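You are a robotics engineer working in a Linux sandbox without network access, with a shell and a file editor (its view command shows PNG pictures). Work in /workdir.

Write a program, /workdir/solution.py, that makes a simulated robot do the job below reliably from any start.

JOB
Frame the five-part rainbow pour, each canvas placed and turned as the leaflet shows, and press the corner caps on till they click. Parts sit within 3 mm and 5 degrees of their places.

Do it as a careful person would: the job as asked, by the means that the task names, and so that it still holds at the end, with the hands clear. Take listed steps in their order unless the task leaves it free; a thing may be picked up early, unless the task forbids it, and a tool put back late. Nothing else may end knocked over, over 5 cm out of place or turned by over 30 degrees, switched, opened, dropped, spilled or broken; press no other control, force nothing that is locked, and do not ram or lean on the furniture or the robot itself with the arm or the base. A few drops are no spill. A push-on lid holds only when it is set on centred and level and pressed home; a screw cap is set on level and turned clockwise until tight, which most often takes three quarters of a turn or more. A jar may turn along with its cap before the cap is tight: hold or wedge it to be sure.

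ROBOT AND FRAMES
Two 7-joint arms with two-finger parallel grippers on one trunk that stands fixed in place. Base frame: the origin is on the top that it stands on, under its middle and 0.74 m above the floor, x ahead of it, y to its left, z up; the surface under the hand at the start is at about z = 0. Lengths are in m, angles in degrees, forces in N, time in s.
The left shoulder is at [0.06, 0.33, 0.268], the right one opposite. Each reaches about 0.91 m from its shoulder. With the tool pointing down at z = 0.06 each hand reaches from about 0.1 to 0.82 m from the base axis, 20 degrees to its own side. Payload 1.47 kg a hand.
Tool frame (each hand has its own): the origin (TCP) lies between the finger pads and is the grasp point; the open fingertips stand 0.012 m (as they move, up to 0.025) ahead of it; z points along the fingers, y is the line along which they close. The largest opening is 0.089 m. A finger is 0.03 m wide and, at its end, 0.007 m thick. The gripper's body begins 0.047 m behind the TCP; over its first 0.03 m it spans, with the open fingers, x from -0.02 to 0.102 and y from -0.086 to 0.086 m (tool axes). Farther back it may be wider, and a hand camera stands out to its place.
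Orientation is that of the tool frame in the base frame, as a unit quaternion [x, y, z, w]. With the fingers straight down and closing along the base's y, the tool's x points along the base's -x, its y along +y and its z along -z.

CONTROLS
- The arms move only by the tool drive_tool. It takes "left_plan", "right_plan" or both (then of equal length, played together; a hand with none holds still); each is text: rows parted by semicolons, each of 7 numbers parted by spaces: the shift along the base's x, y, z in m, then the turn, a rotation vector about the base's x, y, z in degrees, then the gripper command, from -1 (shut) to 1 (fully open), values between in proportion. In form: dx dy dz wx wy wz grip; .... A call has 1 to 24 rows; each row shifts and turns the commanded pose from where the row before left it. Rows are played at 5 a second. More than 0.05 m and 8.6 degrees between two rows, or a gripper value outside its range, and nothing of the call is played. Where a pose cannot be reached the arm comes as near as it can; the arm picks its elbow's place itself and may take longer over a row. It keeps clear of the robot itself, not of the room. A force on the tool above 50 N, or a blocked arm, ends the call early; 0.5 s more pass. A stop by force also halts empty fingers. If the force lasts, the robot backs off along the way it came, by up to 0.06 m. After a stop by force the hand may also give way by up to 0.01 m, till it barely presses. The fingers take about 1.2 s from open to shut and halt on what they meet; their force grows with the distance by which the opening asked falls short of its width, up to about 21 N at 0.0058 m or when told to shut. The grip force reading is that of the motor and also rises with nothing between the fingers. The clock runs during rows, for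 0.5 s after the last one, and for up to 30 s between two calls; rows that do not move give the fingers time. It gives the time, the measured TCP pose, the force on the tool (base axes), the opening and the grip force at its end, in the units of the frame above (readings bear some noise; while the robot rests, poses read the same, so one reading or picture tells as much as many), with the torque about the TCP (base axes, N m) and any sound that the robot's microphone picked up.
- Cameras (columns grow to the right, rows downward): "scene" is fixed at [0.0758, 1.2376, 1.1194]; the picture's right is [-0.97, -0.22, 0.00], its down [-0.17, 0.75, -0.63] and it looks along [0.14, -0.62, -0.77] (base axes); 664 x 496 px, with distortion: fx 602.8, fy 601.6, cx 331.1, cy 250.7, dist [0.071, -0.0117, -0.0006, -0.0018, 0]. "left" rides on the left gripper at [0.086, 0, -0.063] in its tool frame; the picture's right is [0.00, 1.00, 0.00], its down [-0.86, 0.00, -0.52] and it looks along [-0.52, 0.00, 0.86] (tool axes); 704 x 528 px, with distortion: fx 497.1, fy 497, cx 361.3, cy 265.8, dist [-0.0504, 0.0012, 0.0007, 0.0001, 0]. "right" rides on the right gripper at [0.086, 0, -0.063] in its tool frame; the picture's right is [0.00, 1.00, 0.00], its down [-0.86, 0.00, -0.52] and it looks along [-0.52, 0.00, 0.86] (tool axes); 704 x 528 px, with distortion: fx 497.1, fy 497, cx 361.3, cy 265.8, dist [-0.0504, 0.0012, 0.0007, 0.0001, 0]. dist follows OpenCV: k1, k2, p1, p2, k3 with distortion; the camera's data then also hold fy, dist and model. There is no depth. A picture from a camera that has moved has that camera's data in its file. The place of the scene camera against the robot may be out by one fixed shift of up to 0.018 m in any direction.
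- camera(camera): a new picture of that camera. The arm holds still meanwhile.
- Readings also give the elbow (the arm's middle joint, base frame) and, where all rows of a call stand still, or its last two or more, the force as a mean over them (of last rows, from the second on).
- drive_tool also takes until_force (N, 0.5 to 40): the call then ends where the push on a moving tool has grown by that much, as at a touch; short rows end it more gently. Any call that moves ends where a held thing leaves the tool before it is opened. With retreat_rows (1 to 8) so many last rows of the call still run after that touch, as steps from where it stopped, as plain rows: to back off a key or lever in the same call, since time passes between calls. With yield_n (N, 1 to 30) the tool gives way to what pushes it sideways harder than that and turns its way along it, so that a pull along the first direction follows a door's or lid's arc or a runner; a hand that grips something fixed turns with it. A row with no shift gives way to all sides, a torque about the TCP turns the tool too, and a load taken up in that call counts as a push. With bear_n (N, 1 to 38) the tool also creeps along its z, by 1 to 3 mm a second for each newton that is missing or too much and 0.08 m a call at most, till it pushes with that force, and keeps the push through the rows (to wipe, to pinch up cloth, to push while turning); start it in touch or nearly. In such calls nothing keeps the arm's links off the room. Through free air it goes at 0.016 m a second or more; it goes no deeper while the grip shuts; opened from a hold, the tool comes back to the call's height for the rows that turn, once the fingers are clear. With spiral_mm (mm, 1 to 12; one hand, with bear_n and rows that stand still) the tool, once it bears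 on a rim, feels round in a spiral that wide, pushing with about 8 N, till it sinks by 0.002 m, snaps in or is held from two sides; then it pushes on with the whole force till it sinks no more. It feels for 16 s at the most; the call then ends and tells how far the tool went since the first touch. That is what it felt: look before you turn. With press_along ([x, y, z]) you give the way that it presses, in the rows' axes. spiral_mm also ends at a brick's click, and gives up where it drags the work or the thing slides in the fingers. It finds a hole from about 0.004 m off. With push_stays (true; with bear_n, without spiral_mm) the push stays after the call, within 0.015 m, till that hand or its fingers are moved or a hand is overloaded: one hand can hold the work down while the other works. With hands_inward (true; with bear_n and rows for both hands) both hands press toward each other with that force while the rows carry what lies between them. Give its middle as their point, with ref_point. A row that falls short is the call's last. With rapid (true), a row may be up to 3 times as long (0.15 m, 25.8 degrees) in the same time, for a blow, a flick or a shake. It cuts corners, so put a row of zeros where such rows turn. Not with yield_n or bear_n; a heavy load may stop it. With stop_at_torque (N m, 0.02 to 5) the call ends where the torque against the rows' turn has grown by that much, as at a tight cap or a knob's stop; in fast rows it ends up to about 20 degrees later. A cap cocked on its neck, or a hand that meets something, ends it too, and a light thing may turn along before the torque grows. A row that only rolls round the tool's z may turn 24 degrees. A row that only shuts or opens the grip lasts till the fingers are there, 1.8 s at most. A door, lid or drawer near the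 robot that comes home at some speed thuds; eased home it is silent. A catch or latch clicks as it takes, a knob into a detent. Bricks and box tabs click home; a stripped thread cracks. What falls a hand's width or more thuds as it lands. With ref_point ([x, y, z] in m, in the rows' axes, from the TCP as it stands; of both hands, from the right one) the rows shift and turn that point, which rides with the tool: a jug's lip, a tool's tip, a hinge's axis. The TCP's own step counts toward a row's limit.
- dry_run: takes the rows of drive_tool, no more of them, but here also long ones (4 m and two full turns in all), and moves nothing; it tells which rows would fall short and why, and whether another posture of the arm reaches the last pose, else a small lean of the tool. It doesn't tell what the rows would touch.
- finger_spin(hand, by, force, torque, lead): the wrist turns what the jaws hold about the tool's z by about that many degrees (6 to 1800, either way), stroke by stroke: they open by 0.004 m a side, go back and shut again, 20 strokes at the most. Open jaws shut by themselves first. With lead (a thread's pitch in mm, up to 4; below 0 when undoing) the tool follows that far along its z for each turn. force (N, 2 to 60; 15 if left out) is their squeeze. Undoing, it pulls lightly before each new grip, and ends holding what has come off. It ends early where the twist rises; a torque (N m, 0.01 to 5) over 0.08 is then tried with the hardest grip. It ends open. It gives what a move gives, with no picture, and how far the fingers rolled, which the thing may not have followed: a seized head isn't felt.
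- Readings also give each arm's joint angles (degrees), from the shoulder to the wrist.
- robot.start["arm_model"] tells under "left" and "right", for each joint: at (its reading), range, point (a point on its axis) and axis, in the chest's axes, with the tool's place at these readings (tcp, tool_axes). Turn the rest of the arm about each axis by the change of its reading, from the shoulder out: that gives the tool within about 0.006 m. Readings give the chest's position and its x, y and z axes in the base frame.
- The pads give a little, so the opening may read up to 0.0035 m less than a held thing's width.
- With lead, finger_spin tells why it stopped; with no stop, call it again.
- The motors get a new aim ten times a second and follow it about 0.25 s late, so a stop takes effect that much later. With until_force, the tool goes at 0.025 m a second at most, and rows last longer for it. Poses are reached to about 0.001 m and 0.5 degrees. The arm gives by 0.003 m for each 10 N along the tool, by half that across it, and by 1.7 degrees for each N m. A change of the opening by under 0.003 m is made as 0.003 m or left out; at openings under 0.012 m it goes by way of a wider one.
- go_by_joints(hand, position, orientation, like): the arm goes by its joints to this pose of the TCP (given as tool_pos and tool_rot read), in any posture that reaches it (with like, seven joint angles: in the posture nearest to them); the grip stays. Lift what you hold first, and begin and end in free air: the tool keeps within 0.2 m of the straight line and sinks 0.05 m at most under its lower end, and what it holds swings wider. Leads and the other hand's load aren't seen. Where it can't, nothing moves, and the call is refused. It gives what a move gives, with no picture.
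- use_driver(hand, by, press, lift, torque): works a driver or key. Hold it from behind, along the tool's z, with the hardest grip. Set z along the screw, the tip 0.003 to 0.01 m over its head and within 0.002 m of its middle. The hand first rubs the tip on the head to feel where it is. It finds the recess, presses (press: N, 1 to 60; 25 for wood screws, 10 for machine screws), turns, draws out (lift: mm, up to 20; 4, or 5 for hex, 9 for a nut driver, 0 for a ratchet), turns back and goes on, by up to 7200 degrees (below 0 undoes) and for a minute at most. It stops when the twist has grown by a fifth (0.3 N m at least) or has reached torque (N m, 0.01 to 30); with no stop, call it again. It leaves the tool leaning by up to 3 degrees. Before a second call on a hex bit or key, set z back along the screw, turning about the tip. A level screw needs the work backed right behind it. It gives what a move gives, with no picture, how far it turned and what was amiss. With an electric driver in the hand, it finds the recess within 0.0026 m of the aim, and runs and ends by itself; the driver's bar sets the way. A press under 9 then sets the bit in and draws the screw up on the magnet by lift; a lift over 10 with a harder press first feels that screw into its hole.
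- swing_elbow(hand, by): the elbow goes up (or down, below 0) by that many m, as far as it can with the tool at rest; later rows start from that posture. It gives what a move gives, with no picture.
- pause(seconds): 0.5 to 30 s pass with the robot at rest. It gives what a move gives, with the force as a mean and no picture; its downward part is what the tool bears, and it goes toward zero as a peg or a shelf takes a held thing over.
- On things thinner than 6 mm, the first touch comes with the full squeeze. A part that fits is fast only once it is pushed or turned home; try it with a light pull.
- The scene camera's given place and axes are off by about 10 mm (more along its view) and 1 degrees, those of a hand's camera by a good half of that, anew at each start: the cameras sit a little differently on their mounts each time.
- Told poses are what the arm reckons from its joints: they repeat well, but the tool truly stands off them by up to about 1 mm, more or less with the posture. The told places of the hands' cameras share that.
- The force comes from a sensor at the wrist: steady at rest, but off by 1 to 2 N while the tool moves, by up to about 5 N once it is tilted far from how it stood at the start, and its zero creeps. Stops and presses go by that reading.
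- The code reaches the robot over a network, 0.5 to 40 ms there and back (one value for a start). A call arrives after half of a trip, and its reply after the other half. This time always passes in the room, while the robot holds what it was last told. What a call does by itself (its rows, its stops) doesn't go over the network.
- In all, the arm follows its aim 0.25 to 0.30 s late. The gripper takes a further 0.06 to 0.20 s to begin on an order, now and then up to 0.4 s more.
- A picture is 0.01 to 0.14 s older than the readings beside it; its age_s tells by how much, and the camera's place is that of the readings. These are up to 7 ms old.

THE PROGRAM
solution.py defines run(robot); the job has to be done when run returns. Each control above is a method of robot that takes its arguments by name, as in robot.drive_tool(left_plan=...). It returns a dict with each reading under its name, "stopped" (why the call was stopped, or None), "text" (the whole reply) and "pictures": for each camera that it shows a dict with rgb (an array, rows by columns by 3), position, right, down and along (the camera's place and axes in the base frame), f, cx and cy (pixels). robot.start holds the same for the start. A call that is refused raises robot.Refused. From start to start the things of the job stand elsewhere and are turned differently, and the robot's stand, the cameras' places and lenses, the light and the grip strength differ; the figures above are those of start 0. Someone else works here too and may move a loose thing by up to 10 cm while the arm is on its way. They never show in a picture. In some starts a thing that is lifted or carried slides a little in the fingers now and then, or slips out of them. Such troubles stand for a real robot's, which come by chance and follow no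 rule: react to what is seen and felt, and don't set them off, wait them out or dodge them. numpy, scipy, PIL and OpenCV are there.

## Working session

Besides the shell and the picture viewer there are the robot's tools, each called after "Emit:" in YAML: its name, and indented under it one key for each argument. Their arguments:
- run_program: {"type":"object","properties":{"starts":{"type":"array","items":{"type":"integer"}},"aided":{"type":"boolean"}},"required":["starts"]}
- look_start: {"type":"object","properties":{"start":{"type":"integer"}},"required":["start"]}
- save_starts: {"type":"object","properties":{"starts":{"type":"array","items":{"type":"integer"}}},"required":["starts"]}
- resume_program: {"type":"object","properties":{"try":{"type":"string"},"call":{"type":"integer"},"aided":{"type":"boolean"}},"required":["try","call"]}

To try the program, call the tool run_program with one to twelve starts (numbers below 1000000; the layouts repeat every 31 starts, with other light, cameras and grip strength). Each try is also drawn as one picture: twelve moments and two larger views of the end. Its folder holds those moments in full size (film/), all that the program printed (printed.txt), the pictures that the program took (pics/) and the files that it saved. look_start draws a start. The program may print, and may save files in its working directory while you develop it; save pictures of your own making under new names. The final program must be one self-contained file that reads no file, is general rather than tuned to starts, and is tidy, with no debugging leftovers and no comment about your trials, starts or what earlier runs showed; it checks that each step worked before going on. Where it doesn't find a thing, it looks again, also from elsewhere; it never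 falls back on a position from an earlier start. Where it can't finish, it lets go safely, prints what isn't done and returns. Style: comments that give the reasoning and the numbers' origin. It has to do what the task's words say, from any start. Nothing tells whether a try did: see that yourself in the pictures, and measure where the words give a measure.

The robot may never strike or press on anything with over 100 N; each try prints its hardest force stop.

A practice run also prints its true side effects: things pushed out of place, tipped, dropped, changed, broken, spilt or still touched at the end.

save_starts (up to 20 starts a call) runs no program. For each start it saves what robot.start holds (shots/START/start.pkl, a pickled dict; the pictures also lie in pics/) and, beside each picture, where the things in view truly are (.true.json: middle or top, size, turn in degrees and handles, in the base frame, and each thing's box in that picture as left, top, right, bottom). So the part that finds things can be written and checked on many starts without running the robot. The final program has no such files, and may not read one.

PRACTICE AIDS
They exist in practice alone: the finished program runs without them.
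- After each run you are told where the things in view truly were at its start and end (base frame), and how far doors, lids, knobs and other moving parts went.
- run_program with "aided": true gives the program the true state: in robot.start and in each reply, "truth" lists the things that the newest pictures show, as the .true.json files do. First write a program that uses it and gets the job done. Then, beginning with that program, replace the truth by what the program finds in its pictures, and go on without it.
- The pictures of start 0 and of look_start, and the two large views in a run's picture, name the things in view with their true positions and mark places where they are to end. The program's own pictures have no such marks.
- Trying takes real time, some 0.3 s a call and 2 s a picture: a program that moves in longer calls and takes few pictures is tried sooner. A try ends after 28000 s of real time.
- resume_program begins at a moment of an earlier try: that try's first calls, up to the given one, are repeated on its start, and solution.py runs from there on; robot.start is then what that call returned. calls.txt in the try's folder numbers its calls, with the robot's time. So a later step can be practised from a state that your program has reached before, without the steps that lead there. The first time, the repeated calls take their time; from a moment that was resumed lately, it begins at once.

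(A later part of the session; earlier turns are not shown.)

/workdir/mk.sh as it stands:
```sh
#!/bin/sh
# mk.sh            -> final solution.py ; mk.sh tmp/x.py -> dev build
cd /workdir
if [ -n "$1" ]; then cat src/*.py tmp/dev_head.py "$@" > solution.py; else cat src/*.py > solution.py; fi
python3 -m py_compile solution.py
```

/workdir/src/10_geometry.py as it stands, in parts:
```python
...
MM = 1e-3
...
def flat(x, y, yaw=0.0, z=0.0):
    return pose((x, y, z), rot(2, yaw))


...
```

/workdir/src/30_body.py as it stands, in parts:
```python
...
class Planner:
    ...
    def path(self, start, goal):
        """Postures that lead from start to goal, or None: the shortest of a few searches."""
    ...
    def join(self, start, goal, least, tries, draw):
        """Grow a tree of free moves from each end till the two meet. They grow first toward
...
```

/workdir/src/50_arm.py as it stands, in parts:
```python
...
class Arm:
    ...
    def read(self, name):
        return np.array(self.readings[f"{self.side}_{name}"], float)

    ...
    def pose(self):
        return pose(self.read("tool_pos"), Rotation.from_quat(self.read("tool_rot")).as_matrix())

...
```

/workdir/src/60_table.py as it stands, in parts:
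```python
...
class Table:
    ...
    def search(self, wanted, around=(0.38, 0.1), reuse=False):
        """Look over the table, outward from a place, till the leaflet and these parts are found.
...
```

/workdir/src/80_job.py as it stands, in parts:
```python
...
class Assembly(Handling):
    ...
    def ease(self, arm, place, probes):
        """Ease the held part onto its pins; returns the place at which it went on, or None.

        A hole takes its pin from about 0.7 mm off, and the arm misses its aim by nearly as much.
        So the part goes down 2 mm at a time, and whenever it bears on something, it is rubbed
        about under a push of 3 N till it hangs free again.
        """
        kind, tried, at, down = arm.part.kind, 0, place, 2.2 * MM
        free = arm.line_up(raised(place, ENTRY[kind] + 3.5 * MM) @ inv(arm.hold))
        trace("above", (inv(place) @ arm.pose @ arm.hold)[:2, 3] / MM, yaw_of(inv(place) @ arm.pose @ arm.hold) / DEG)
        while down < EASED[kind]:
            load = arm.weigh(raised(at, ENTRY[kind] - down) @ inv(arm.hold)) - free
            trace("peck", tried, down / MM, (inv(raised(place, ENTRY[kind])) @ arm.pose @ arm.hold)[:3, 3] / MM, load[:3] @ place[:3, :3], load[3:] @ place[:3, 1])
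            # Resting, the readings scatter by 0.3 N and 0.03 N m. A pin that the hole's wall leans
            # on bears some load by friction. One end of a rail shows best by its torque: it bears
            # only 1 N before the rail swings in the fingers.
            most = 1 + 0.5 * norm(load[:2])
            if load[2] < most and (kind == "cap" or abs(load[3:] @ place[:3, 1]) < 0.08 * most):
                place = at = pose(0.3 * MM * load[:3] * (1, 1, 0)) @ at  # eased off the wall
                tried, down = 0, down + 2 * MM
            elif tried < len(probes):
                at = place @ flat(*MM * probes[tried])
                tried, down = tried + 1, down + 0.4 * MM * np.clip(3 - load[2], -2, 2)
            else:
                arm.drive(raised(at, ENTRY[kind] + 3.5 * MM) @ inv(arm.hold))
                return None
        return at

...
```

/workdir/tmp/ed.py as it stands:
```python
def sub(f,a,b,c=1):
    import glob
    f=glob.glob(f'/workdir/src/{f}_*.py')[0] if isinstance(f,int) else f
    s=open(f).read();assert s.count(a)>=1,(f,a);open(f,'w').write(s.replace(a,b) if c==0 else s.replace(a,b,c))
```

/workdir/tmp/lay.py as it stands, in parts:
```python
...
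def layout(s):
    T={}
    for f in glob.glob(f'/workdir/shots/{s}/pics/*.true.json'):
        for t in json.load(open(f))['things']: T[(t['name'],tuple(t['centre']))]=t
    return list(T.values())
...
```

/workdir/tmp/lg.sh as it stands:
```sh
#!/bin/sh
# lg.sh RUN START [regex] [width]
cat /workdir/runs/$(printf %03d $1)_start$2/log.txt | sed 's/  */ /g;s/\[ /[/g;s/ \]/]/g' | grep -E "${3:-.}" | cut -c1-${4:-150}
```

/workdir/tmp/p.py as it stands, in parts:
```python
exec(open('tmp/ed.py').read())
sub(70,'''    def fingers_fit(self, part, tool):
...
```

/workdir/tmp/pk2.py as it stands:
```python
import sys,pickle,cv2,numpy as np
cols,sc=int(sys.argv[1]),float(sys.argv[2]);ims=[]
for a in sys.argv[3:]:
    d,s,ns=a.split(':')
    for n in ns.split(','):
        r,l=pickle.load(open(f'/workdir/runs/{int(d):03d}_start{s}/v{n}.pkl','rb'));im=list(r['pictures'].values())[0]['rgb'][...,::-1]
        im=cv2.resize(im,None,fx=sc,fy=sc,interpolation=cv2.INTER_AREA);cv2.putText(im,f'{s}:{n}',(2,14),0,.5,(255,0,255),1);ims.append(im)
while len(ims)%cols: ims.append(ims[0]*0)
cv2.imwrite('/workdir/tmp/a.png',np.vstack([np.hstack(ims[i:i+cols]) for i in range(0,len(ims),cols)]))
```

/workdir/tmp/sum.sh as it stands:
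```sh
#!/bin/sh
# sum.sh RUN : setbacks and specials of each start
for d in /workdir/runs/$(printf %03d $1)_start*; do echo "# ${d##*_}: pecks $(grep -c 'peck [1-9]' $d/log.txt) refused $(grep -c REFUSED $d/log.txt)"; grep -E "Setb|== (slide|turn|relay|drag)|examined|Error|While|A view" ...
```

```bash
cd /workdir; sh tmp/lg.sh 45 31 . 130 | awk '/== long/{c++} c>=1' | grep -vE 'board|alone' | head -48; python3 -c "
import sys;sys.path.insert(0,'tmp')
from lay import layout
print([(t['name'][:8],t['centre'][:2],t['yaw']) for t in layout(0)][:4])"
```

```text
 v42 == long rail left 0.00 0.00
 v45 hold 1.00 [-0. -0.16 -0.17 -0. 0.03 -0.]
 v46 hold 1.00 [-0. -0.13 0.71 0. -0.14 0.]
 v46 above [0.08 -0.21] 0.05
 v46 peck 0 2.20 [0.3 0.34 -1.78] [-0.28 -0.61 2.] -0.34
 v46 peck 1 2.60 [-0.25 0.68 -2.58] [0.64 -1.28 1.9] -0.40
 v46 peck 2 3.04 [-0.18 1.89 -2.68] [-0.07 -0.9 0.8] -0.11
 v46 peck 0 5.04 [-0.11 -0.1 -4.28] [-0.48 -0.52 2.6] -0.29
 v46 peck 1 5.20 [0.02 0.26 -4.98] [1.15 -1.36 1.9] -0.31
 v46 peck 2 5.64 [-0.39 1.15 -5.28] [-0.13 -2.01 0.9] 0.14
 v46 peck 0 7.64 [-0.23 0.1 -6.58] [-0.37 -0.81 3.1] -0.29
 v46 peck 1 7.60 [-0.33 0.2 -7.38] [0.87 -2.07 1.3] -0.10
 v46 peck 0 9.60 [-0.8 -0.09 -8.78] [-0.77 -0.93 2.9] -0.36
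 v46 peck 1 9.64 [-0.24 -0.01 -9.88] [-1.53 -1.95 2.5] 0.09
 v46 peck 2 9.84 [-0.41 0.83 -10.08] [0.4 -2.99 2.] 0.11
 v46 peck 0 11.84 [-0.11 0.18 -11.18] [-0.98 -0.73 1.8] 0.06
 v46 down [-0.5 3.74 13.92]
Setback: the long rail does not go down into its place
 v46 advance call 184 t 245.30
 v47 hold 0.57 [-0. 0.11 0.39 0. -0.08 0.02]
 v47 slid 1.00 [0.16 0.02 -1.05 0. -4.04 -0.01]
 v47 == long rail left 0.00 0.00
 v50 hold 0.99 [-0. -0.23 -0.37 -0. 0.09 -0.]
 v51 hold 0.93 [0. 0.02 0.12 0. -0.02 -0.]
 v51 above [-0.03 -0.35] 0.31
 v51 peck 0 2.20 [-0.01 -0.34 -1.92] [-0.53 0.58 0.4] 0.07
 v51 peck 0 4.20 [-0.38 -0.68 -3.41] [0.18 0.41 2.5] 0.38
 v51 peck 1 4.40 [-0.29 -0.68 -3.82] [1.28 0.46 2.9] 0.35
 v51 peck 2 4.44 [0.29 -1.51 -4.52] [-0.68 1.67 1.9] 0.27
 v51 peck 3 4.88 [-0.21 -0.87 -4.42] [0.4 0.02 1.1] 0.09
 v51 peck 0 6.88 [-0.3 -0.28 -5.62] [1.56 0.97 3.9] 0.36
 v51 peck 1 6.52 [-0.18 -0.69 -6.52] [-0.69 1.97 2.7] 0.33
 v51 peck 2 6.64 [0.19 -1.82 -6.72] [0.01 2. 0.6] -0.11
 v51 peck 0 8.64 [0.07 -0.67 -7.92] [0.24 1.41 2.5] 0.21
 v51 peck 1 8.84 [-0.03 -0.67 -8.02] [0.26 0.91 2.7] 0.32
 v51 peck 2 8.96 [-0.16 -1.33 -8.62] [-0. 2.3 1.4] -0.07
 v51 peck 0 10.96 [-0.09 -0.27 -9.92] [1.06 0.95 2.8] 0.20
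 v51 peck 1 11.04 [0.12 -0.37 -11.02] [-0.72 2.67 1.8] 0.05
 v51 down [0.33 -3.44 13.88]
Setback: the long rail does not go down into its place
 v51 advance call 228 t 298.30
 v52 hold 0.53 [-0. 0.25 -0.12 0. 0.07 0.04]
 v52 slid 1.00 [-0.07 -0.26 -0.39 -0. 4.21 -0.02]
 v52 == long rail left 0.50 0.00
 v55 hold 1.00 [-0. -0.26 -0.26 -0. 0.05 0.]
 v56 hold 0.90 [-0. 0.01 -0.01 0. -0.04 -0.]
 v56 above [-0.29 -0.23] -0.16
 v56 peck 0 2.20 [-0.6 0.26 -0.24] [0.28 -1.49 3.4] 0.19
[('frame ba', [0.314, 0.348], -92.0), ('red mini', [0.384, -0.228], -111.0), ('yellow m', [0.277, 0.618], -114.0), ('green mi', [0.53, -0.106], 5.0)]
```

```bash
cd /workdir && sh tmp/lg.sh 45 31 . 130 | grep -E 'v(4[5-6]|5[01]|5[56]|6[01]) (board|alone|hold|above|down)' ; sh tmp/lg.sh 45 31 'v(56|61) peck' | head -24; grep -E '^(17[0-9]|18[0-4]) ' runs/045_start31/moves.txt | cut -c1-140 | tail -4; python3 tmp/pk2.py 3 0.6 45:31:45,46,51
```

```text
 v45 hold 1.00 [-0. -0.16 -0.17 -0. 0.03 -0.]
 v45 board 0.94 [-1.06 -0.22 -0.64 0.1]
 v45 alone 1.00 [0.64 -0.02 -0.09 0.03] [316. 348.89 -0.17] -91.96
 v46 hold 1.00 [-0. -0.13 0.71 0. -0.14 0.]
 v46 board 0.89 [-0.64 -0.28 0.01 -0.04]
 v46 alone 0.00 [0. 0. 0. 0.] [315.37 348.62 -0.16] -91.99
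 v46 above [0.08 -0.21] 0.05
 v46 down [-0.5 3.74 13.92]
 v50 hold 0.99 [-0. -0.23 -0.37 -0. 0.09 -0.]
 v50 board 0.87 [1.31 -0.4 0.8 -0.63]
 v50 alone 1.00 [0.16 -0.01 -0.02 -0.01] [316.83 348.21 0.61] -92.62
 v51 hold 0.93 [0. 0.02 0.12 0. -0.02 -0.]
 v51 board 0.91 [-0.09 -0.08 -0.04 0.05]
 v51 alone 0.00 [0. 0. 0. 0.] [316.74 348.13 0.57] -92.58
 v51 above [-0.03 -0.35] 0.31
 v51 down [0.33 -3.44 13.88]
 v55 hold 1.00 [-0. -0.26 -0.26 -0. 0.05 0.]
 v55 board 0.95 [0.8 -0.06 -0.83 -0.4]
 v55 alone 1.00 [0.62 -0.03 -0.09 0.02] [318.17 348.04 -0.35] -92.96
 v56 hold 0.90 [-0. 0.01 -0.01 0. -0.04 -0.]
 v56 board 0.88 [-0.79 0.13 -0.01 -0.18]
 v56 alone 1.00 [0.79 -0.04 -0.13 0.06] [318.18 348.13 -0.49] -93.08
 v56 above [-0.29 -0.23] -0.16
 v56 down [0.8 2.15 14.96]
 v60 hold 1.00 [-0. -0.21 -0.37 -0. 0.08 -0.01]
 v60 board 0.92 [0.3 -0.69 1.13 0.4]
 v60 alone 1.00 [0.12 -0.01 -0.02 0.] [318.6 347.43 0.62] -92.68
 v61 hold 0.91 [0. 0.02 0.11 0. -0.04 -0.]
 v61 board 0.91 [-0.43 -0. 0.03 0.09]
 v61 alone 0.00 [0. 0. 0. 0.] [318.17 347.43 0.65] -92.59
 v61 above [-0.02 -0.58] 0.17
 v61 down [0.03 0.12 0.91]
 v56 peck 0 2.20 [-0.6 0.26 -0.24] [0.28 -1.49 3.4] 0.19
 v56 peck 1 2.04 [-0.34 0.43 -0.84] [-0.43 -1.23 1.] 0.35
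 v56 peck 2 2.84 [-0.12 1.75 -1.94] [-0.19 -2.01 1.2] -0.04
 v56 peck 0 4.84 [0.05 0.45 -3.13] [1.53 -0.52 2.5] 0.44
 v56 peck 1 5.04 [-0.43 0.48 -4.24] [1.31 -1.93 2.] 0.23
 v56 peck 2 5.44 [-0.52 1.04 -4.24] [0.23 -2.49 1.5] 0.26
 v56 peck 3 6.04 [-0.57 1.18 -4.64] [0.95 -0.85 2.7] 0.20
 v56 peck 4 6.16 [-0.51 -0.78 -5.44] [1.3 -0.03 1.] 0.35
 v56 peck 5 6.96 [-0.27 -1.48 -5.64] [2.32 1.53 2.3] 0.33
 v56 peck 6 7.24 [-0.2 -1.72 -6.14] [2.2 0.02 2.9] 0.41
 v56 peck 7 7.28 [-0.26 -0.81 -6.34] [0.47 -1.28 1.1] 0.20
 v56 peck 8 8.04 [0.61 0.58 -7.04] [-1.73 -1.39 1.6] 0.07
 v56 peck 0 10.04 [0. 0.06 -8.53] [1.34 -0.63 2.6] 0.35
 v56 peck 1 10.20 [-0.27 0.31 -9.83] [0.51 -1.98 1.3] 0.04
 v61 peck 0 2.20 [-0.41 -0.7 -1.79] [0.21 -0.19 0.8] 0.15
 v61 peck 1 3.00 [0.02 -1.07 -2.49] [0.81 -0.16 2.3] 0.34
 v61 peck 2 3.28 [-0.4 -2.15 -3.49] [-0.05 1.1 2.3] 0.43
 v61 peck 3 3.56 [-0.11 -0.78 -3.39] [-0.09 -0.3 1.4] 0.13
 v61 peck 4 4.20 [0.01 0.62 -4.19] [-0.07 -0.7 -0.1] -0.03
 v61 peck 0 6.20 [0.14 -0.06 -6.49] [-0.17 -0.71 0.1] -0.05
 v61 peck 0 8.20 [0.1 -0.06 -8.49] [-0.38 -0.52 -0.4] -0.05
 v61 peck 0 10.20 [0.31 0.1 -9.89] [-0.07 -0.7 0.1] -0.01
181 241.9 drive l [0.3941, 0.3457, 0.0615] w 0.0181 g 28.0 F [-1.9, 1.8, 1.5]  
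182 243.1 drive l [0.395, 0.3458, 0.0613] w 0.0181 g 27.4 F [-3.0, -0.1, 1.0]  
183 244.2 drive l [0.3953, 0.3455, 0.0602] w 0.0181 g 27.8 F [-0.7, 1.2, 0.8]  
184 245.3 drive l [0.3945, 0.3462, 0.0568] w 0.0181 g 27.7 F [-1.5, 0.4, 1.4]  stopped in row 3 (left hand): the force on the tool changed b
```

View /workdir/tmp/a.png

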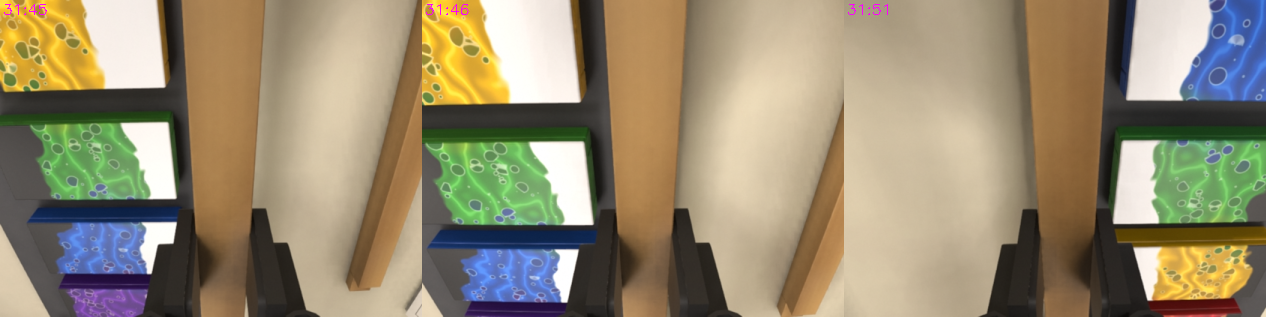

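```bash
cd /workdir; cat > tmp/pecks.py <<'E'
import glob,re,sys,collections
kind=sys.argv[2] if len(sys.argv)>2 else 'long';n=collections.Counter()
for f in sorted(glob.glob('/workdir/runs/0%s_start*/log.txt'%sys.argv[1])):
    cur=None
    for l in open(f):
        m=re.search(r'== (\w+)',l)
        if m: cur=m.group(1);seq=[];hd=l.split()[-3:]
        if cur!=kind: continue
        m=re.search(r'peck (\d+)',l)
        if m: seq.append(m.group(1))
        if ' above ' in l: seq.append('|')
        if ' down ' in l:
            v=[float(x) for x in re.search(r'\[(.*)\]',l).group(1).split()];n['all']+=1
            if any(s not in '|0' for s in seq) or v[2]>4: n['probed']+=1;print(f.split('/')[3].replace('start',''),hd[0][0],hd[2],''.join(s if len(s)==1 else '+' for s in seq),v)
print(n)
E
python3 tmp/pecks.py '[34][3-9]' long;  python3 tmp/pecks.py '[34][3-9]' short
```

```text
033_24 r 2.70 |01234500123456789++++++++++++|01234012345012340123401234012345012340001 [-0.64, -0.4, 1.49]
033_30 l 0.00 |01234000 [-0.01, 0.41, 1.05]
034_1 l 0.00 |0120101201 [0.73, -4.17, 14.45]
033_20 l 1.35 |0000100 [-0.32, 0.79, 0.73]
033_30 l 1.35 |00100000 [-0.04, -0.9, 0.69]
034_1 l 0.00 |00000123400 [-0.62, 0.01, 0.73]
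035_4 l 0.00 |01000000 [-0.39, -0.66, 0.22]
036_8 l 0.00 |0000010 [0.64, -0.1, -0.07]Traceback (most recent call last):
  File "/workdir/tmp/pecks.py", line 13, in <module>
    v=[float(x) for x in re.search(r'\[(.*)\]',l).group(1).split()];n['all']+=1
                         ^^^^^^^^^^^^^^^^^^^^^^^^^^^^^^
AttributeError: 'NoneType' object has no attribute 'group'
Traceback (most recent call last):
  File "/workdir/tmp/pecks.py", line 13, in <module>
    v=[float(x) for x in re.search(r'\[(.*)\]',l).group(1).split()];n['all']+=1
                         ^^^^^^^^^^^^^^^^^^^^^^^^^^^^^^
AttributeError: 'NoneType' object has no attribute 'group'
```

```bash
cd /workdir && sed -i "s/if ' down ' in l:/if ' down [' in l:/" tmp/pecks.py; python3 tmp/pecks.py '[34][3-9]' long | tail -n +9;  python3 tmp/pecks.py '[34][3-9]' short | awk 'length($4)>11 || /Counter/'; python3 tmp/pecks.py '[34][3-9]' cap | awk 'length($4)>5 || /Counter/';  sh tmp/lg.sh 34 1 'peck|down|== long' | awk '/== long/{c++} c==1' | head -12
```

```text
037_9 l 0.00 |010123400000 [-1.34, 0.43, 0.47]
039_10 l 0.00 |0120000 [0.7, 0.16, 0.63]
039_14 l 0.00 |010000 [-0.04, -0.24, 0.06]
039_24 l 0.00 |012301230120123401230120000 [-0.21, -0.82, 0.73]
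045_31 l 0.00 |012012010120 [-0.5, 3.74, 13.92]
045_31 l 0.00 |0012301201201 [0.33, -3.44, 13.88]
045_31 l 0.00 |01201234567801 [0.8, 2.15, 14.96]
045_31 l 0.00 |01234000 [0.03, 0.12, 0.91]
Counter({'all': 56, 'probed': 16})
034_1 l 0.00 |00000123400 [-0.62, 0.01, 0.73]
039_25 l 2.55 |00000123456789+012 [-0.13, -1.01, 1.04]
Counter({'all': 49, 'probed': 11})
033_20 l 0.00 |01230 [1.2, 0.21, 2.57]
033_30 l 0.00 |01234500 [-0.53, -1.34, 2.61]
034_12 r 0.00 |012010 [-2.18, 0.02, 2.41]
034_13 l 0.00 |001234 [1.15, -0.34, 2.99]
034_7 l 0.00 |01230 [0.41, 0.27, 2.66]
034_7 l 0.90 |01234500 [-0.7, -0.95, 2.64]
035_4 l 0.00 |01230 [1.12, 0.11, 2.93]
036_8 l 0.00 |012345670 [-1.88, -0.3, 3.17]
037_17 l 0.00 |01234560120 [-1.35, -0.49, 2.99]
039_5 l 0.90 |01200 [0.24, 0.76, 2.38]
043_25 r 0.00 |012345600 [-1.32, -0.64, 2.91]
043_25 l 0.00 |01230 [-1.23, 0.31, 2.37]
045_31 l 0.00 |0123456700 [-1.14, -0.34, 2.41]
045_33 r 0.00 |0123450 [-1.01, -0.63, 2.66]
045_34 l 0.90 |012345670 [-1.25, 0.24, 2.6]
045_57 l 2.50 |01010 [0.27, 0.16, 2.37]
045_58 r 0.00 |01230 [1.02, -0.52, 2.55]
Counter({'all': 89, 'probed': 40})
 v92 == long rail left 0.04 0.00
 v96 peck 0 2.20 [-0.19 -0.25 -1.45] [0.06 -1.4 1.4] 0.23
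 v96 peck 1 2.84 [-0.24 -0.2 -2.35] [1.02 -0.35 2.2] 0.18
 v96 peck 2 3.16 [-0.13 -1.55 -3.25] [1.07 0.65 0.8] 0.06
 v96 peck 0 5.16 [-0.34 0.06 -3.95] [1.48 0.57 3.3] 0.29
 v96 peck 1 5.04 [-0.42 -0.65 -5.25] [0.44 1.22 1.] 0.03
 v96 peck 0 7.04 [0.1 0.07 -6.25] [-0.39 -0.32 1.7] 0.29
 v96 peck 1 7.56 [-0.34 -0.01 -7.55] [2.65 1.12 1.5] 0.29
 v96 peck 2 8.16 [-0.17 -1.8 -7.55] [0.2 2.11 1.2] 0.09
 v96 peck 0 10.16 [-0.2 0.13 -9.65] [-0.09 -0.3 1.8] 0.28
 v96 peck 1 10.64 [-0.21 0.22 -10.85] [2.13 1.5 2.] 0.14
 v96 down [0.73 -4.17 14.45]
```

```bash
cd /workdir && python3 - <<'E'
exec(open('tmp/ed.py').read())
sub(80,"""        about under a push of 3 N till it hangs free again.
        \"\"\"
        kind, tried, at, down = arm.part.kind, 0, place, 2.2 * MM
""","""        about under a push of 3 N till it hangs free again. Rubbing also eases the load, so it has
        only found its way when the next step down is free as well.
        \"\"\"
        kind, tried, at, down, was_free = arm.part.kind, 0, place, 2.2 * MM, True
""")
sub(80,"""                place = at = pose(0.3 * MM * load[:3] * (1, 1, 0)) @ at  # eased off the wall
                tried, down = 0, down + 2 * MM
            elif tried < len(probes):
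                at = place @ flat(*MM * probes[tried])
""","""                at = pose(0.3 * MM * load[:3] * (1, 1, 0)) @ at  # eased off the wall
                if was_free:
                    place, tried = at, 0
                was_free, down = True, down + 2 * MM
            elif tried < len(probes):
                was_free, at = False, place @ flat(*MM * probes[tried])
""")
E
./mk.sh tmp/e_job.py
```

```text
(no output)
```

Emit:
run_program:
  starts: [42,46,47,49,50,52,53,54,59,48]
  aided: true

```text
start 42: the program ran to its end; ended at 627 s after 443 calls; force stops 0; side effects: none; picture: runs/046_start42/film.png
truly, at the start (base frame, m): frame backboard middle [0.235, 0.231, 0.02], turned -85.0 degrees; red mini canvas middle [0.218, -0.122, 0.008], turned 133.0 degrees; yellow mini canvas middle [0.348, 0.725, 0.008], turned -78.0 degrees; green mini canvas middle [0.406, -0.024, 0.008], turned -164.0 degrees; blue mini canvas middle [0.351, 0.609, 0.008], turned 108.0 degrees; purple mini canvas middle [0.543, 0.568, 0.008], turned -45.0 degrees; long frame rail middle [0.368, 0.242, 0.01], turned -89.0 degrees; short frame rail middle [0.163, 0.563, 0.01], turned -4.0 degrees; long frame rail middle [0.437, 0.309, 0.01], turned -86.0 degrees; short frame rail middle [0.286, -0.26, 0.01], turned -136.0 degrees; corner cap middle [0.498, -0.051, 0.008], turned 179.0 degrees; corner cap middle [0.474, 0.031, 0.008], turned 10.0 degrees; corner cap middle [0.349, -0.146, 0.008], turned -127.0 degrees; frame leaflet middle [0.614, 0.224, 0.133], turned -93.0 degrees
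truly, at the end (base frame, m): frame backboard middle [0.234, 0.23, 0.02], turned -85.0 degrees; red mini canvas middle [0.219, 0.365, 0.023], turned -85.0 degrees; yellow mini canvas middle [0.227, 0.298, 0.019], turned -85.0 degrees; green mini canvas middle [0.234, 0.231, 0.019], turned -85.0 degrees; blue mini canvas middle [0.241, 0.163, 0.019], turned -85.0 degrees; long frame rail middle [0.368, 0.242, 0.01], turned -89.0 degrees; short frame rail middle [0.163, 0.563, 0.01], turned -4.0 degrees; long frame rail middle [0.437, 0.309, 0.01], turned -86.0 degrees; corner cap middle [0.498, -0.051, 0.008], turned 179.0 degrees; corner cap middle [0.474, 0.031, 0.008], turned 10.0 degrees
Setback: the fingers did not close on the red canvas
Setback: the fingers did not close on the red canvas
Setback: the fingers did not close on the red canvas
Setback: the fingers did not close on the red canvas
Setback: the fingers did not close on the red canvas
Not done: red canvas, yellow canvas, green canvas, blue canvas, purple canvas, long rail, long rail, short rai cpu 69

start 46: the program ran to its end; ended at 792 s after 554 calls; force stops 0; side effects: none; picture: runs/046_start46/film.png
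truly, at the start (base frame, m): frame backboard middle [0.216, 0.21, 0.02], turned -94.0 degrees; red mini canvas middle [0.358, -0.213, 0.008], turned 121.0 degrees; yellow mini canvas middle [0.207, 0.517, 0.008], turned 124.0 degrees; green mini canvas middle [0.377, -0.116, 0.008], turned -100.0 degrees; blue mini canvas middle [0.212, 0.646, 0.008], turned 37.0 degrees; purple mini canvas middle [0.374, 0.666, 0.008], turned -47.0 degrees; long frame rail middle [0.405, 0.175, 0.01], turned -81.0 degrees; short frame rail middle [0.432, 0.465, 0.01], turned 14.0 degrees; long frame rail middle [0.505, 0.216, 0.01], turned -89.0 degrees; corner cap middle [0.473, -0.213, 0.008], turned -154.0 degrees; corner cap middle [0.376, -0.056, 0.008], turned 98.0 degrees; corner cap middle [0.452, -0.049, 0.008], turned -70.0 degrees; frame leaflet middle [0.669, 0.319, 0.133], turned -96.0 degrees
truly, at the end (base frame, m): frame backboard middle [0.268, 0.209, 0.02], turned -94.0 degrees; red mini canvas middle [0.276, 0.345, 0.019], turned -94.0 degrees; yellow mini canvas middle [0.272, 0.277, 0.019], turned -94.0 degrees; green mini canvas middle [0.269, 0.209, 0.019], turned -94.0 degrees; blue mini canvas middle [0.263, 0.141, 0.019], turned -94.0 degrees; purple mini canvas middle [0.259, 0.074, 0.019], turned -94.0 degrees; long frame rail middle [0.343, 0.203, 0.021], turned 86.0 degrees; short frame rail middle [0.255, 0.023, 0.021], turned -4.0 degrees; long frame rail middle [0.192, 0.214, 0.021], turned -94.0 degrees; short frame rail middle [0.28, 0.395, 0.021], turned -4.0 degrees; corner cap middle [0.331, 0.018, 0.039], turned -57.0 degrees; corner cap middle [0.355, 0.39, 0.039], turned -108.0 degrees; corner cap middle [0.181, 0.028, 0.039], turned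 -172.0 degrees; corner cap middle [0.205, 0.399, 0.039], turned 91.0 degrees
The frame is finished. cpu 67

start 47: the program ran to its end; ended at 635 s after 448 calls; force stops 0; side effects: none; picture: runs/046_start47/film.png
truly, at the start (base frame, m): frame backboard middle [0.244, 0.205, 0.02], turned -98.0 degrees; red mini canvas middle [0.485, -0.205, 0.008], turned 67.0 degrees; green mini canvas middle [0.393, -0.074, 0.008], turned -2.0 degrees; blue mini canvas middle [0.246, 0.588, 0.008], turned -70.0 degrees; purple mini canvas middle [0.425, 0.535, 0.008], turned 64.0 degrees; long frame rail middle [0.385, 0.25, 0.01], turned -90.0 degrees; short frame rail middle [0.112, 0.714, 0.01], turned -159.0 degrees; long frame rail middle [0.463, 0.185, 0.01], turned -87.0 degrees; short frame rail middle [0.235, -0.088, 0.01], turned 29.0 degrees; corner cap middle [0.509, 0.13, 0.008], turned 107.0 degrees; corner cap middle [0.515, -0.093, 0.008], turned 34.0 degrees; corner cap middle [0.236, -0.271, 0.008], turned -55.0 degrees; corner cap middle [0.114, -0.077, 0.008], turned -165.0 degrees; frame leaflet middle [0.645, 0.384, 0.133], turned -86.0 degrees
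truly, at the end (base frame, m): frame backboard middle [0.25, 0.212, 0.02], turned -98.0 degrees; red mini canvas middle [0.269, 0.346, 0.019], turned -98.0 degrees; yellow mini canvas middle [0.259, 0.28, 0.019], turned -98.0 degrees; green mini canvas middle [0.249, 0.212, 0.019], turned -98.0 degrees; blue mini canvas middle [0.24, 0.145, 0.019], turned -98.0 degrees; purple mini canvas middle [0.231, 0.077, 0.019], turned -98.0 degrees; long frame rail middle [0.323, 0.202, 0.021], turned 82.0 degrees; short frame rail middle [0.276, 0.396, 0.021], turned 172.0 degrees; long frame rail middle [0.175, 0.223, 0.021], turned 82.0 degrees; short frame rail middle [0.222, 0.028, 0.021], turned 172.0 degrees; corner cap middle [0.297, 0.018, 0.039], turned -110.0 degrees; corner cap middle [0.35, 0.386, 0.039], turned -161.0 degrees; corner cap middle [0.202, 0.407, 0.039], turned -91.0 degrees; corner cap middle [0.149, 0.039, 0.039], turned -174.0 degrees
The frame is finished. cpu 48

start 49: the program ran to its end; ended at 700 s after 487 calls; force stops 0; side effects: none; picture: runs/046_start49/film.png
truly, at the start (base frame, m): frame backboard middle [0.248, 0.194, 0.02], turned -95.0 degrees; red mini canvas middle [0.379, -0.171, 0.008], turned 64.0 degrees; yellow mini canvas middle [0.169, 0.516, 0.008], turned 91.0 degrees; green mini canvas middle [0.505, -0.151, 0.008], turned 48.0 degrees; blue mini canvas middle [0.41, 0.684, 0.008], turned 44.0 degrees; purple mini canvas middle [0.288, 0.642, 0.008], turned 178.0 degrees; long frame rail middle [0.387, 0.203, 0.01], turned -90.0 degrees; short frame rail middle [0.331, 0.46, 0.01], turned -8.0 degrees; long frame rail middle [0.487, 0.193, 0.01], turned -90.0 degrees; short frame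 rail middle [0.206, -0.078, 0.01], turned -6.0 degrees; corner cap middle [0.13, -0.14, 0.008], turned 83.0 degrees; corner cap middle [0.052, -0.189, 0.008], turned -152.0 degrees; corner cap middle [0.453, 0.068, 0.008], turned -87.0 degrees; frame leaflet middle [0.64, 0.265, 0.133], turned -99.0 degrees
truly, at the end (base frame, m): frame backboard middle [0.265, 0.211, 0.02], turned -95.0 degrees; red mini canvas middle [0.278, 0.347, 0.019], turned -95.0 degrees; yellow mini canvas middle [0.271, 0.279, 0.019], turned -95.0 degrees; green mini canvas middle [0.266, 0.211, 0.019], turned -95.0 degrees; blue mini canvas middle [0.259, 0.144, 0.019], turned -95.0 degrees; purple mini canvas middle [0.252, 0.076, 0.019], turned -95.0 degrees; long frame rail middle [0.34, 0.204, 0.021], turned 85.0 degrees; short frame rail middle [0.247, 0.026, 0.021], turned 174.0 degrees; long frame rail middle [0.19, 0.218, 0.021], turned -95.0 degrees; short frame rail middle [0.282, 0.397, 0.021], turned -5.0 degrees; corner cap middle [0.322, 0.019, 0.039], turned 80.0 degrees; corner cap middle [0.208, 0.404, 0.039], turned -172.0 degrees; corner cap middle [0.173, 0.033, 0.039], turned 119.0 degrees; corner cap middle [0.357, 0.389, 0.039], turned -146.0 degrees
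Setback: left arm: stopped (left hand): the held thing left the tool; the commanded pose is now the measured o
The frame is finished. cpu 54

start 50: the program ran to its end; ended at 924 s after 615 calls; force stops 0; side effects: none; picture: runs/046_start50/film.png
truly, at the start (base frame, m): frame backboard middle [0.308, 0.111, 0.02], turned -90.0 degrees; red mini canvas middle [0.477, -0.223, 0.008], turned 176.0 degrees; green mini canvas middle [0.317, -0.222, 0.008], turned 9.0 degrees; blue mini canvas middle [0.211, 0.553, 0.008], turned -120.0 degrees; purple mini canvas middle [0.354, 0.399, 0.008], turned -28.0 degrees; long frame rail middle [0.424, 0.049, 0.01], turned -91.0 degrees; short frame rail middle [0.131, 0.031, 0.01], turned 100.0 degrees; long frame rail middle [0.527, 0.175, 0.01], turned -96.0 degrees; short frame rail middle [0.111, -0.167, 0.01], turned 51.0 degrees; corner cap middle [0.508, -0.104, 0.008], turned -154.0 degrees; corner cap middle [0.553, -0.202, 0.008], turned -58.0 degrees; corner cap middle [0.553, -0.081, 0.008], turned 93.0 degrees; frame leaflet middle [0.698, 0.031, 0.133], turned -87.0 degrees
truly, at the end (base frame, m): frame backboard middle [0.308, 0.11, 0.02], turned -89.0 degrees; red mini canvas middle [0.307, 0.246, 0.019], turned -90.0 degrees; yellow mini canvas middle [0.307, 0.179, 0.019], turned -89.0 degrees; green mini canvas middle [0.307, 0.111, 0.019], turned -90.0 degrees; blue mini canvas middle [0.308, 0.042, 0.019], turned -89.0 degrees; purple mini canvas middle [0.31, -0.026, 0.019], turned -89.0 degrees; long frame rail middle [0.232, 0.109, 0.021], turned -89.0 degrees; short frame rail middle [0.306, 0.296, 0.021], turned 1.0 degrees; long frame rail middle [0.383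, 0.111, 0.021], turned -89.0 degrees; short frame rail middle [0.31, -0.076, 0.021], turned 1.0 degrees; corner cap middle [0.231, 0.296, 0.039], turned 57.0 degrees; corner cap middle [0.384, -0.075, 0.039], turned -29.0 degrees; corner cap middle [0.234, -0.076, 0.039], turned -123.0 degrees; corner cap middle [0.381, 0.297, 0.039], turned 19.0 degrees
Setback: left arm: stopped (left hand): the held thing left the tool; the commanded pose is now the measured o
Setback: the fingers did not close on the cap
The frame is finished. cpu 98

start 52: the program ran to its end; ended at 553 s after 412 calls; force stops 0; side effects: none; picture: runs/046_start52/film.png
truly, at the start (base frame, m): frame backboard middle [0.321, 0.164, 0.02], turned -90.0 degrees; red mini canvas middle [0.569, -0.147, 0.008], turned -132.0 degrees; yellow mini canvas middle [0.309, 0.638, 0.008], turned -161.0 degrees; green mini canvas middle [0.44, -0.178, 0.008], turned 47.0 degrees; blue mini canvas middle [0.514, 0.575, 0.008], turned 4.0 degrees; purple mini canvas middle [0.395, 0.486, 0.008], turned 75.0 degrees; long frame rail middle [0.452, 0.165, 0.01], turned -91.0 degrees; short frame rail middle [0.237, 0.481, 0.01], turned -165.0 degrees; long frame rail middle [0.503, 0.172, 0.01], turned -87.0 degrees; short frame rail middle [0.557, 0.129, 0.01], turned 90.0 degrees; corner cap middle [0.263, -0.239, 0.008], turned -43.0 degrees; corner cap middle [0.498, -0.067, 0.008], turned 134.0 degrees; corner cap middle [0.304, -0.1, 0.008], turned -129.0 degrees; corner cap middle [0.165, 0.007, 0.008], turned -54.0 degrees; frame leaflet middle [0.698, 0.18, 0.133], turned -85.0 degrees
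truly, at the end (base frame, m): frame backboard middle [0.321, 0.164, 0.02], turned -90.0 degrees; red mini canvas middle [0.321, 0.3, 0.019], turned -90.0 degrees; yellow mini canvas middle [0.322, 0.232, 0.019], turned -90.0 degrees; green mini canvas middle [0.321, 0.164, 0.019], turned -90.0 degrees; blue mini canvas middle [0.322, 0.096, 0.019], turned -90.0 degrees; purple mini canvas middle [0.322, 0.029, 0.019], turned -90.0 degrees; long frame rail middle [0.246, 0.164, 0.021], turned -90.0 degrees; short frame rail middle [0.321, -0.022, 0.021], turned 0.0 degrees; long frame rail middle [0.397, 0.164, 0.021], turned 90.0 degrees; short frame rail middle [0.321, 0.351, 0.021], turned 180.0 degrees; corner cap middle [0.246, 0.35, 0.039], turned -23.0 degrees; corner cap middle [0.246, -0.022, 0.039], turned 92.0 degrees; corner cap middle [0.396, 0.35, 0.039], turned 3.0 degrees; corner cap middle [0.396, -0.022, 0.039], turned 151.0 degrees
The frame is finished. cpu 36

start 53: the program ran to its end; ended at 666 s after 469 calls; force stops 0; side effects: none; picture: runs/046_start53/film.png
truly, at the start (base frame, m): frame backboard middle [0.317, 0.232, 0.02], turned -91.0 degrees; red mini canvas middle [0.596, -0.151, 0.008], turned -21.0 degrees; yellow mini canvas middle [0.289, 0.529, 0.008], turned -162.0 degrees; green mini canvas middle [0.077, -0.163, 0.008], turned 81.0 degrees; blue mini canvas middle [0.411, 0.646, 0.008], turned 7.0 degrees; purple mini canvas middle [0.391, 0.51, 0.008], turned -2.0 degrees; long frame rail middle [0.442, 0.229, 0.01], turned 93.0 degrees; short frame rail middle [0.151, 0.596, 0.01], turned 25.0 degrees; long frame rail middle [0.495, 0.169, 0.01], turned -90.0 degrees; short frame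 rail middle [0.138, 0.137, 0.01], turned -112.0 degrees; corner cap middle [0.495, -0.124, 0.008], turned 103.0 degrees; corner cap middle [0.389, -0.258, 0.008], turned 89.0 degrees; corner cap middle [0.09, -0.044, 0.008], turned -4.0 degrees; corner cap middle [0.421, -0.173, 0.008], turned 50.0 degrees; frame leaflet middle [0.624, 0.275, 0.133], turned -88.0 degrees
truly, at the end (base frame, m): frame backboard middle [0.317, 0.232, 0.02], turned -91.0 degrees; red mini canvas middle [0.319, 0.368, 0.019], turned -91.0 degrees; yellow mini canvas middle [0.318, 0.3, 0.019], turned -91.0 degrees; green mini canvas middle [0.317, 0.233, 0.019], turned -91.0 degrees; blue mini canvas middle [0.315, 0.164, 0.019], turned -91.0 degrees; purple mini canvas middle [0.315, 0.097, 0.019], turned -91.0 degrees; long frame rail middle [0.392, 0.23, 0.021], turned -91.0 degrees; short frame rail middle [0.312, 0.046, 0.021], turned 179.0 degrees; long frame rail middle [0.241, 0.234, 0.021], turned 89.0 degrees; short frame rail middle [0.321, 0.418, 0.021], turned -1.0 degrees; corner cap middle [0.396, 0.417, 0.039], turned 114.0 degrees; corner cap middle [0.388, 0.045, 0.039], turned 96.0 degrees; corner cap middle [0.246, 0.42, 0.039], turned 55.0 degrees; corner cap middle [0.238, 0.048, 0.039], turned -148.0 degrees
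Setback: the short rail is no longer where it was
Setback: the cap is no longer where it was
The frame is finished. cpu 63

start 54: the program ran to its end; ended at 627 s after 450 calls; force stops 0; side effects: none; picture: runs/046_start54/film.png
truly, at the start (base frame, m): frame backboard middle [0.28, 0.169, 0.02], turned -94.0 degrees; red mini canvas middle [0.238, -0.338, 0.008], turned 16.0 degrees; yellow mini canvas middle [0.512, 0.635, 0.008], turned -14.0 degrees; green mini canvas middle [0.48, -0.079, 0.008], turned -98.0 degrees; blue mini canvas middle [0.356, 0.593, 0.008], turned 141.0 degrees; purple mini canvas middle [0.506, 0.482, 0.008], turned -151.0 degrees; long frame rail middle [0.428, 0.194, 0.01], turned -90.0 degrees; short frame rail middle [0.552, 0.268, 0.01], turned 84.0 degrees; long frame rail middle [0.473, 0.185, 0.01], turned -92.0 degrees; short frame rail middle [0.27, -0.1, 0.01], turned -21.0 degrees; corner cap middle [0.299, -0.222, 0.008], turned -152.0 degrees; corner cap middle [0.462, -0.324, 0.008], turned -148.0 degrees; corner cap middle [0.125, -0.174, 0.008], turned -163.0 degrees; corner cap middle [0.401, -0.137, 0.008], turned 62.0 degrees; frame leaflet middle [0.702, 0.237, 0.133], turned -93.0 degrees; masking tape middle [0.72, -0.36, 0.013], turned -70.0 degrees
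truly, at the end (base frame, m): frame backboard middle [0.281, 0.169, 0.02], turned -94.0 degrees; red mini canvas middle [0.289, 0.304, 0.019], turned -94.0 degrees; yellow mini canvas middle [0.285, 0.237, 0.019], turned -94.0 degrees; green mini canvas middle [0.281, 0.169, 0.019], turned -94.0 degrees; blue mini canvas middle [0.276, 0.101, 0.019], turned -94.0 degrees; purple mini canvas middle [0.273, 0.034, 0.019], turned -94.0 degrees; long frame rail middle [0.205, 0.174, 0.021], turned 86.0 degrees; short frame rail middle [0.268, -0.017, 0.021], turned -4.0 degrees; long frame rail middle [0.356, 0.164, 0.021], turned -94.0 degrees; short frame rail middle [0.293, 0.354, 0.021], turned -4.0 degrees; corner cap middle [0.368, 0.35, 0.039], turned -126.0 degrees; corner cap middle [0.343, -0.022, 0.039], turned -96.0 degrees; corner cap middle [0.218, 0.359, 0.039], turned 154.0 degrees; corner cap middle [0.194, -0.012, 0.039], turned 49.0 degrees
Setback: the cap is no longer where it was
The frame is finished. cpu 51

start 59: the program ran to its end; ended at 1385 s after 939 calls; force stops 0; side effects: none; picture: runs/046_start59/film.png
truly, at the start (base frame, m): frame backboard middle [0.287, 0.21, 0.02], turned -105.0 degrees; red mini canvas middle [0.316, -0.16, 0.008], turned 161.0 degrees; yellow mini canvas middle [0.377, 0.563, 0.008], turned 177.0 degrees; green mini canvas middle [0.491, -0.168, 0.008], turned -61.0 degrees; blue mini canvas middle [0.2, 0.568, 0.008], turned 41.0 degrees; purple mini canvas middle [0.581, 0.485, 0.008], turned -19.0 degrees; long frame rail middle [0.464, 0.142, 0.01], turned -92.0 degrees; short frame rail middle [0.252, 0.448, 0.01], turned -2.0 degrees; long frame rail middle [0.516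, 0.117, 0.01], turned -92.0 degrees; short frame rail middle [0.276, -0.049, 0.01], turned 11.0 degrees; corner cap middle [0.247, -0.19, 0.008], turned -89.0 degrees; corner cap middle [0.399, -0.088, 0.008], turned -41.0 degrees; frame leaflet middle [0.699, 0.197, 0.133], turned -88.0 degrees
truly, at the end (base frame, m): frame backboard middle [0.288, 0.21, 0.02], turned -105.0 degrees; red mini canvas middle [0.322, 0.341, 0.019], turned -105.0 degrees; yellow mini canvas middle [0.304, 0.276, 0.019], turned -105.0 degrees; green mini canvas middle [0.287, 0.21, 0.019], turned -105.0 degrees; blue mini canvas middle [0.27, 0.144, 0.019], turned -105.0 degrees; purple mini canvas middle [0.253, 0.078, 0.019], turned -105.0 degrees; long frame rail middle [0.361, 0.191, 0.021], turned -105.0 degrees; short frame rail middle [0.335, 0.39, 0.021], turned -14.0 degrees; long frame rail middle [0.215, 0.229, 0.021], turned -105.0 degrees; short frame rail middle [0.24, 0.03, 0.021], turned 165.0 degrees; corner cap middle [0.168, 0.049, 0.039], turned -2.0 degrees; corner cap middle [0.313, 0.011, 0.039], turned 153.0 degrees; corner cap middle [0.407, 0.371, 0.039], turned 22.0 degrees; corner cap middle [0.262, 0.409, 0.039], turned 20.0 degrees
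Setback: the cap is no longer where it was
Setback: the cap does not lie in the fingers as it should
Setback: the cap is not seen to sit in its place
Setback: the cap does not lie in the fingers as it should
Setback: the cap does not lie in the fingers as it should
The frame is finished. cpu 211

start 48: the program ran to its end; ended at 581 s after 434 calls; force stops 0; side effects: none; picture: runs/046_start48/film.png
truly, at the start (base frame, m): frame backboard middle [0.377, -0.213, 0.02], turned -44.0 degrees; red mini canvas middle [0.62, -0.459, 0.008], turned 172.0 degrees; yellow mini canvas middle [0.011, -0.163, 0.008], turned -24.0 degrees; green mini canvas middle [0.429, -0.651, 0.008], turned 15.0 degrees; blue mini canvas middle [0.19, -0.029, 0.008], turned 123.0 degrees; purple mini canvas middle [0.156, 0.147, 0.008], turned 54.0 degrees; long frame rail middle [0.493, -0.105, 0.01], turned -46.0 degrees; short frame rail middle [0.28, 0.189, 0.01], turned -74.0 degrees; long frame rail middle [0.512, -0.048, 0.01], turned -46.0 degrees; short frame rail middle [0.32, -0.456, 0.01], turned -18.0 degrees; corner cap middle [0.709, -0.358, 0.008], turned -13.0 degrees; corner cap middle [0.611, -0.281, 0.008], turned -62.0 degrees; corner cap middle [0.771, -0.316, 0.008], turned -52.0 degrees; corner cap middle [0.754, -0.258, 0.008], turned 20.0 degrees; frame leaflet middle [0.623, 0.029, 0.133], turned -46.0 degrees
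truly, at the end (base frame, m): frame backboard middle [0.377, -0.213, 0.02], turned -44.0 degrees; red mini canvas middle [0.28, -0.118, 0.019], turned -44.0 degrees; yellow mini canvas middle [0.328, -0.166, 0.019], turned -44.0 degrees; green mini canvas middle [0.378, -0.213, 0.019], turned -45.0 degrees; blue mini canvas middle [0.426, -0.26, 0.019], turned -44.0 degrees; purple mini canvas middle [0.475, -0.308, 0.019], turned -44.0 degrees; long frame rail middle [0.431, -0.16, 0.021], turned 136.0 degrees; short frame rail middle [0.245, -0.083, 0.021], turned 45.0 degrees; long frame rail middle [0.324, -0.267, 0.021], turned 136.0 degrees; short frame rail middle [0.511, -0.344, 0.021], turned 45.0 degrees; corner cap middle [0.563, -0.29, 0.039], turned 53.0 degrees; corner cap middle [0.458, -0.397, 0.039], turned -84.0 degrees; corner cap middle [0.192, -0.137, 0.039], turned -177.0 degrees; corner cap middle [0.297, -0.029, 0.039], turned 135.0 degrees
The frame is finished. cpu 38
```

```bash
cd /workdir; sh tmp/sum.sh 46
```

```text
# start42: pecks 0 refused 0
! the purple canvas is not seen to sit in its place
v34 examined 0.81 0 [246.4 98.62 16.88] -83.59 11.53
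! the blue canvas is not seen to sit in its place
v49 examined 0.84 0 [240.23 161.09 15.79] -84.56 11.95
v49 == relay blue canvas left right [0.5 -0.15] 13.00
! the red canvas is not seen to sit in its place
v74 examined 0.87 0 [222.21 362.98 16.01] -86.46 11.96
v74 == relay red canvas left left [0.35 0.6] 11.00
! the red canvas is not seen to sit in its place
v87 examined 0.96 0 [219.43 366.55 15.94] -84.79 5.44
# start46: pecks 6 refused 1
v66 == slide right [20. -20. 0.] 0.50
v95 == slide right [40. 20. 0.] 0.00
# start47: pecks 12 refused 1
v73 == slide right [10. 10. 0.] 0.00
# start48: pecks 4 refused 1
# start49: pecks 12 refused 1
! left arm: the held thing left the tool; the commanded pose is now th
v32 examined 0.99 0 [386.82 -125.56 0.95] 76.08 0.51
v67 == slide right [20. 20. 0.] 0.00
# start50: pecks 10 refused 0
! left arm: the held thing left the tool; the commanded pose is now th
v121 examined 0.87 1 [508.95 345.6 -0.68] -9.03 0.20
v121 == turn cap 1 left [0.45 0.4]
! the fingers did not close on the cap
v126 examined 0.88 1 [441.46 293.72 -1.7] -59.75 0.41
v126 == turn cap 1 right [0.4 -0.12]
v132 examined 0.81 0 [400.65 -138.66 -0.19] -127.74 1.35
# start52: pecks 8 refused 0
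# start53: pecks 18 refused 1
! the short rail is no longer where it was
v60 examined 0.68 0 [136.64 136.77 -1.2] -112.05 3.90
! the cap is no longer where it was
v72 examined 0.77 0 [388.69 -258.7 -0.07] 83.22 0.50
# start54: pecks 8 refused 0
! the cap is no longer where it was
v82 examined 0.83 0 [125.29 -173.22 0.19] -20.73 1.39
# start59: pecks 21 refused 0
2 ! the left camera's pictures of the board do not agree
! the blue canvas is no longer where it was
v34 examined 0.90 0 [199.03 567.13 0.44] 40.91 0.26
! the board is no longer where it was
! the yellow canvas is no longer where it was
v49 examined 0.79 0 [376.25 562.12 1.24] 176.37 1.13
! the green canvas is no longer where it was
v54 examined 0.86 0 [490.64 -168.34 0.32] -60.48 0.91
! the red canvas is no longer where it was
v60 examined 0.99 0 [315.63 -160.67 0.27] 161.61 0.36
```

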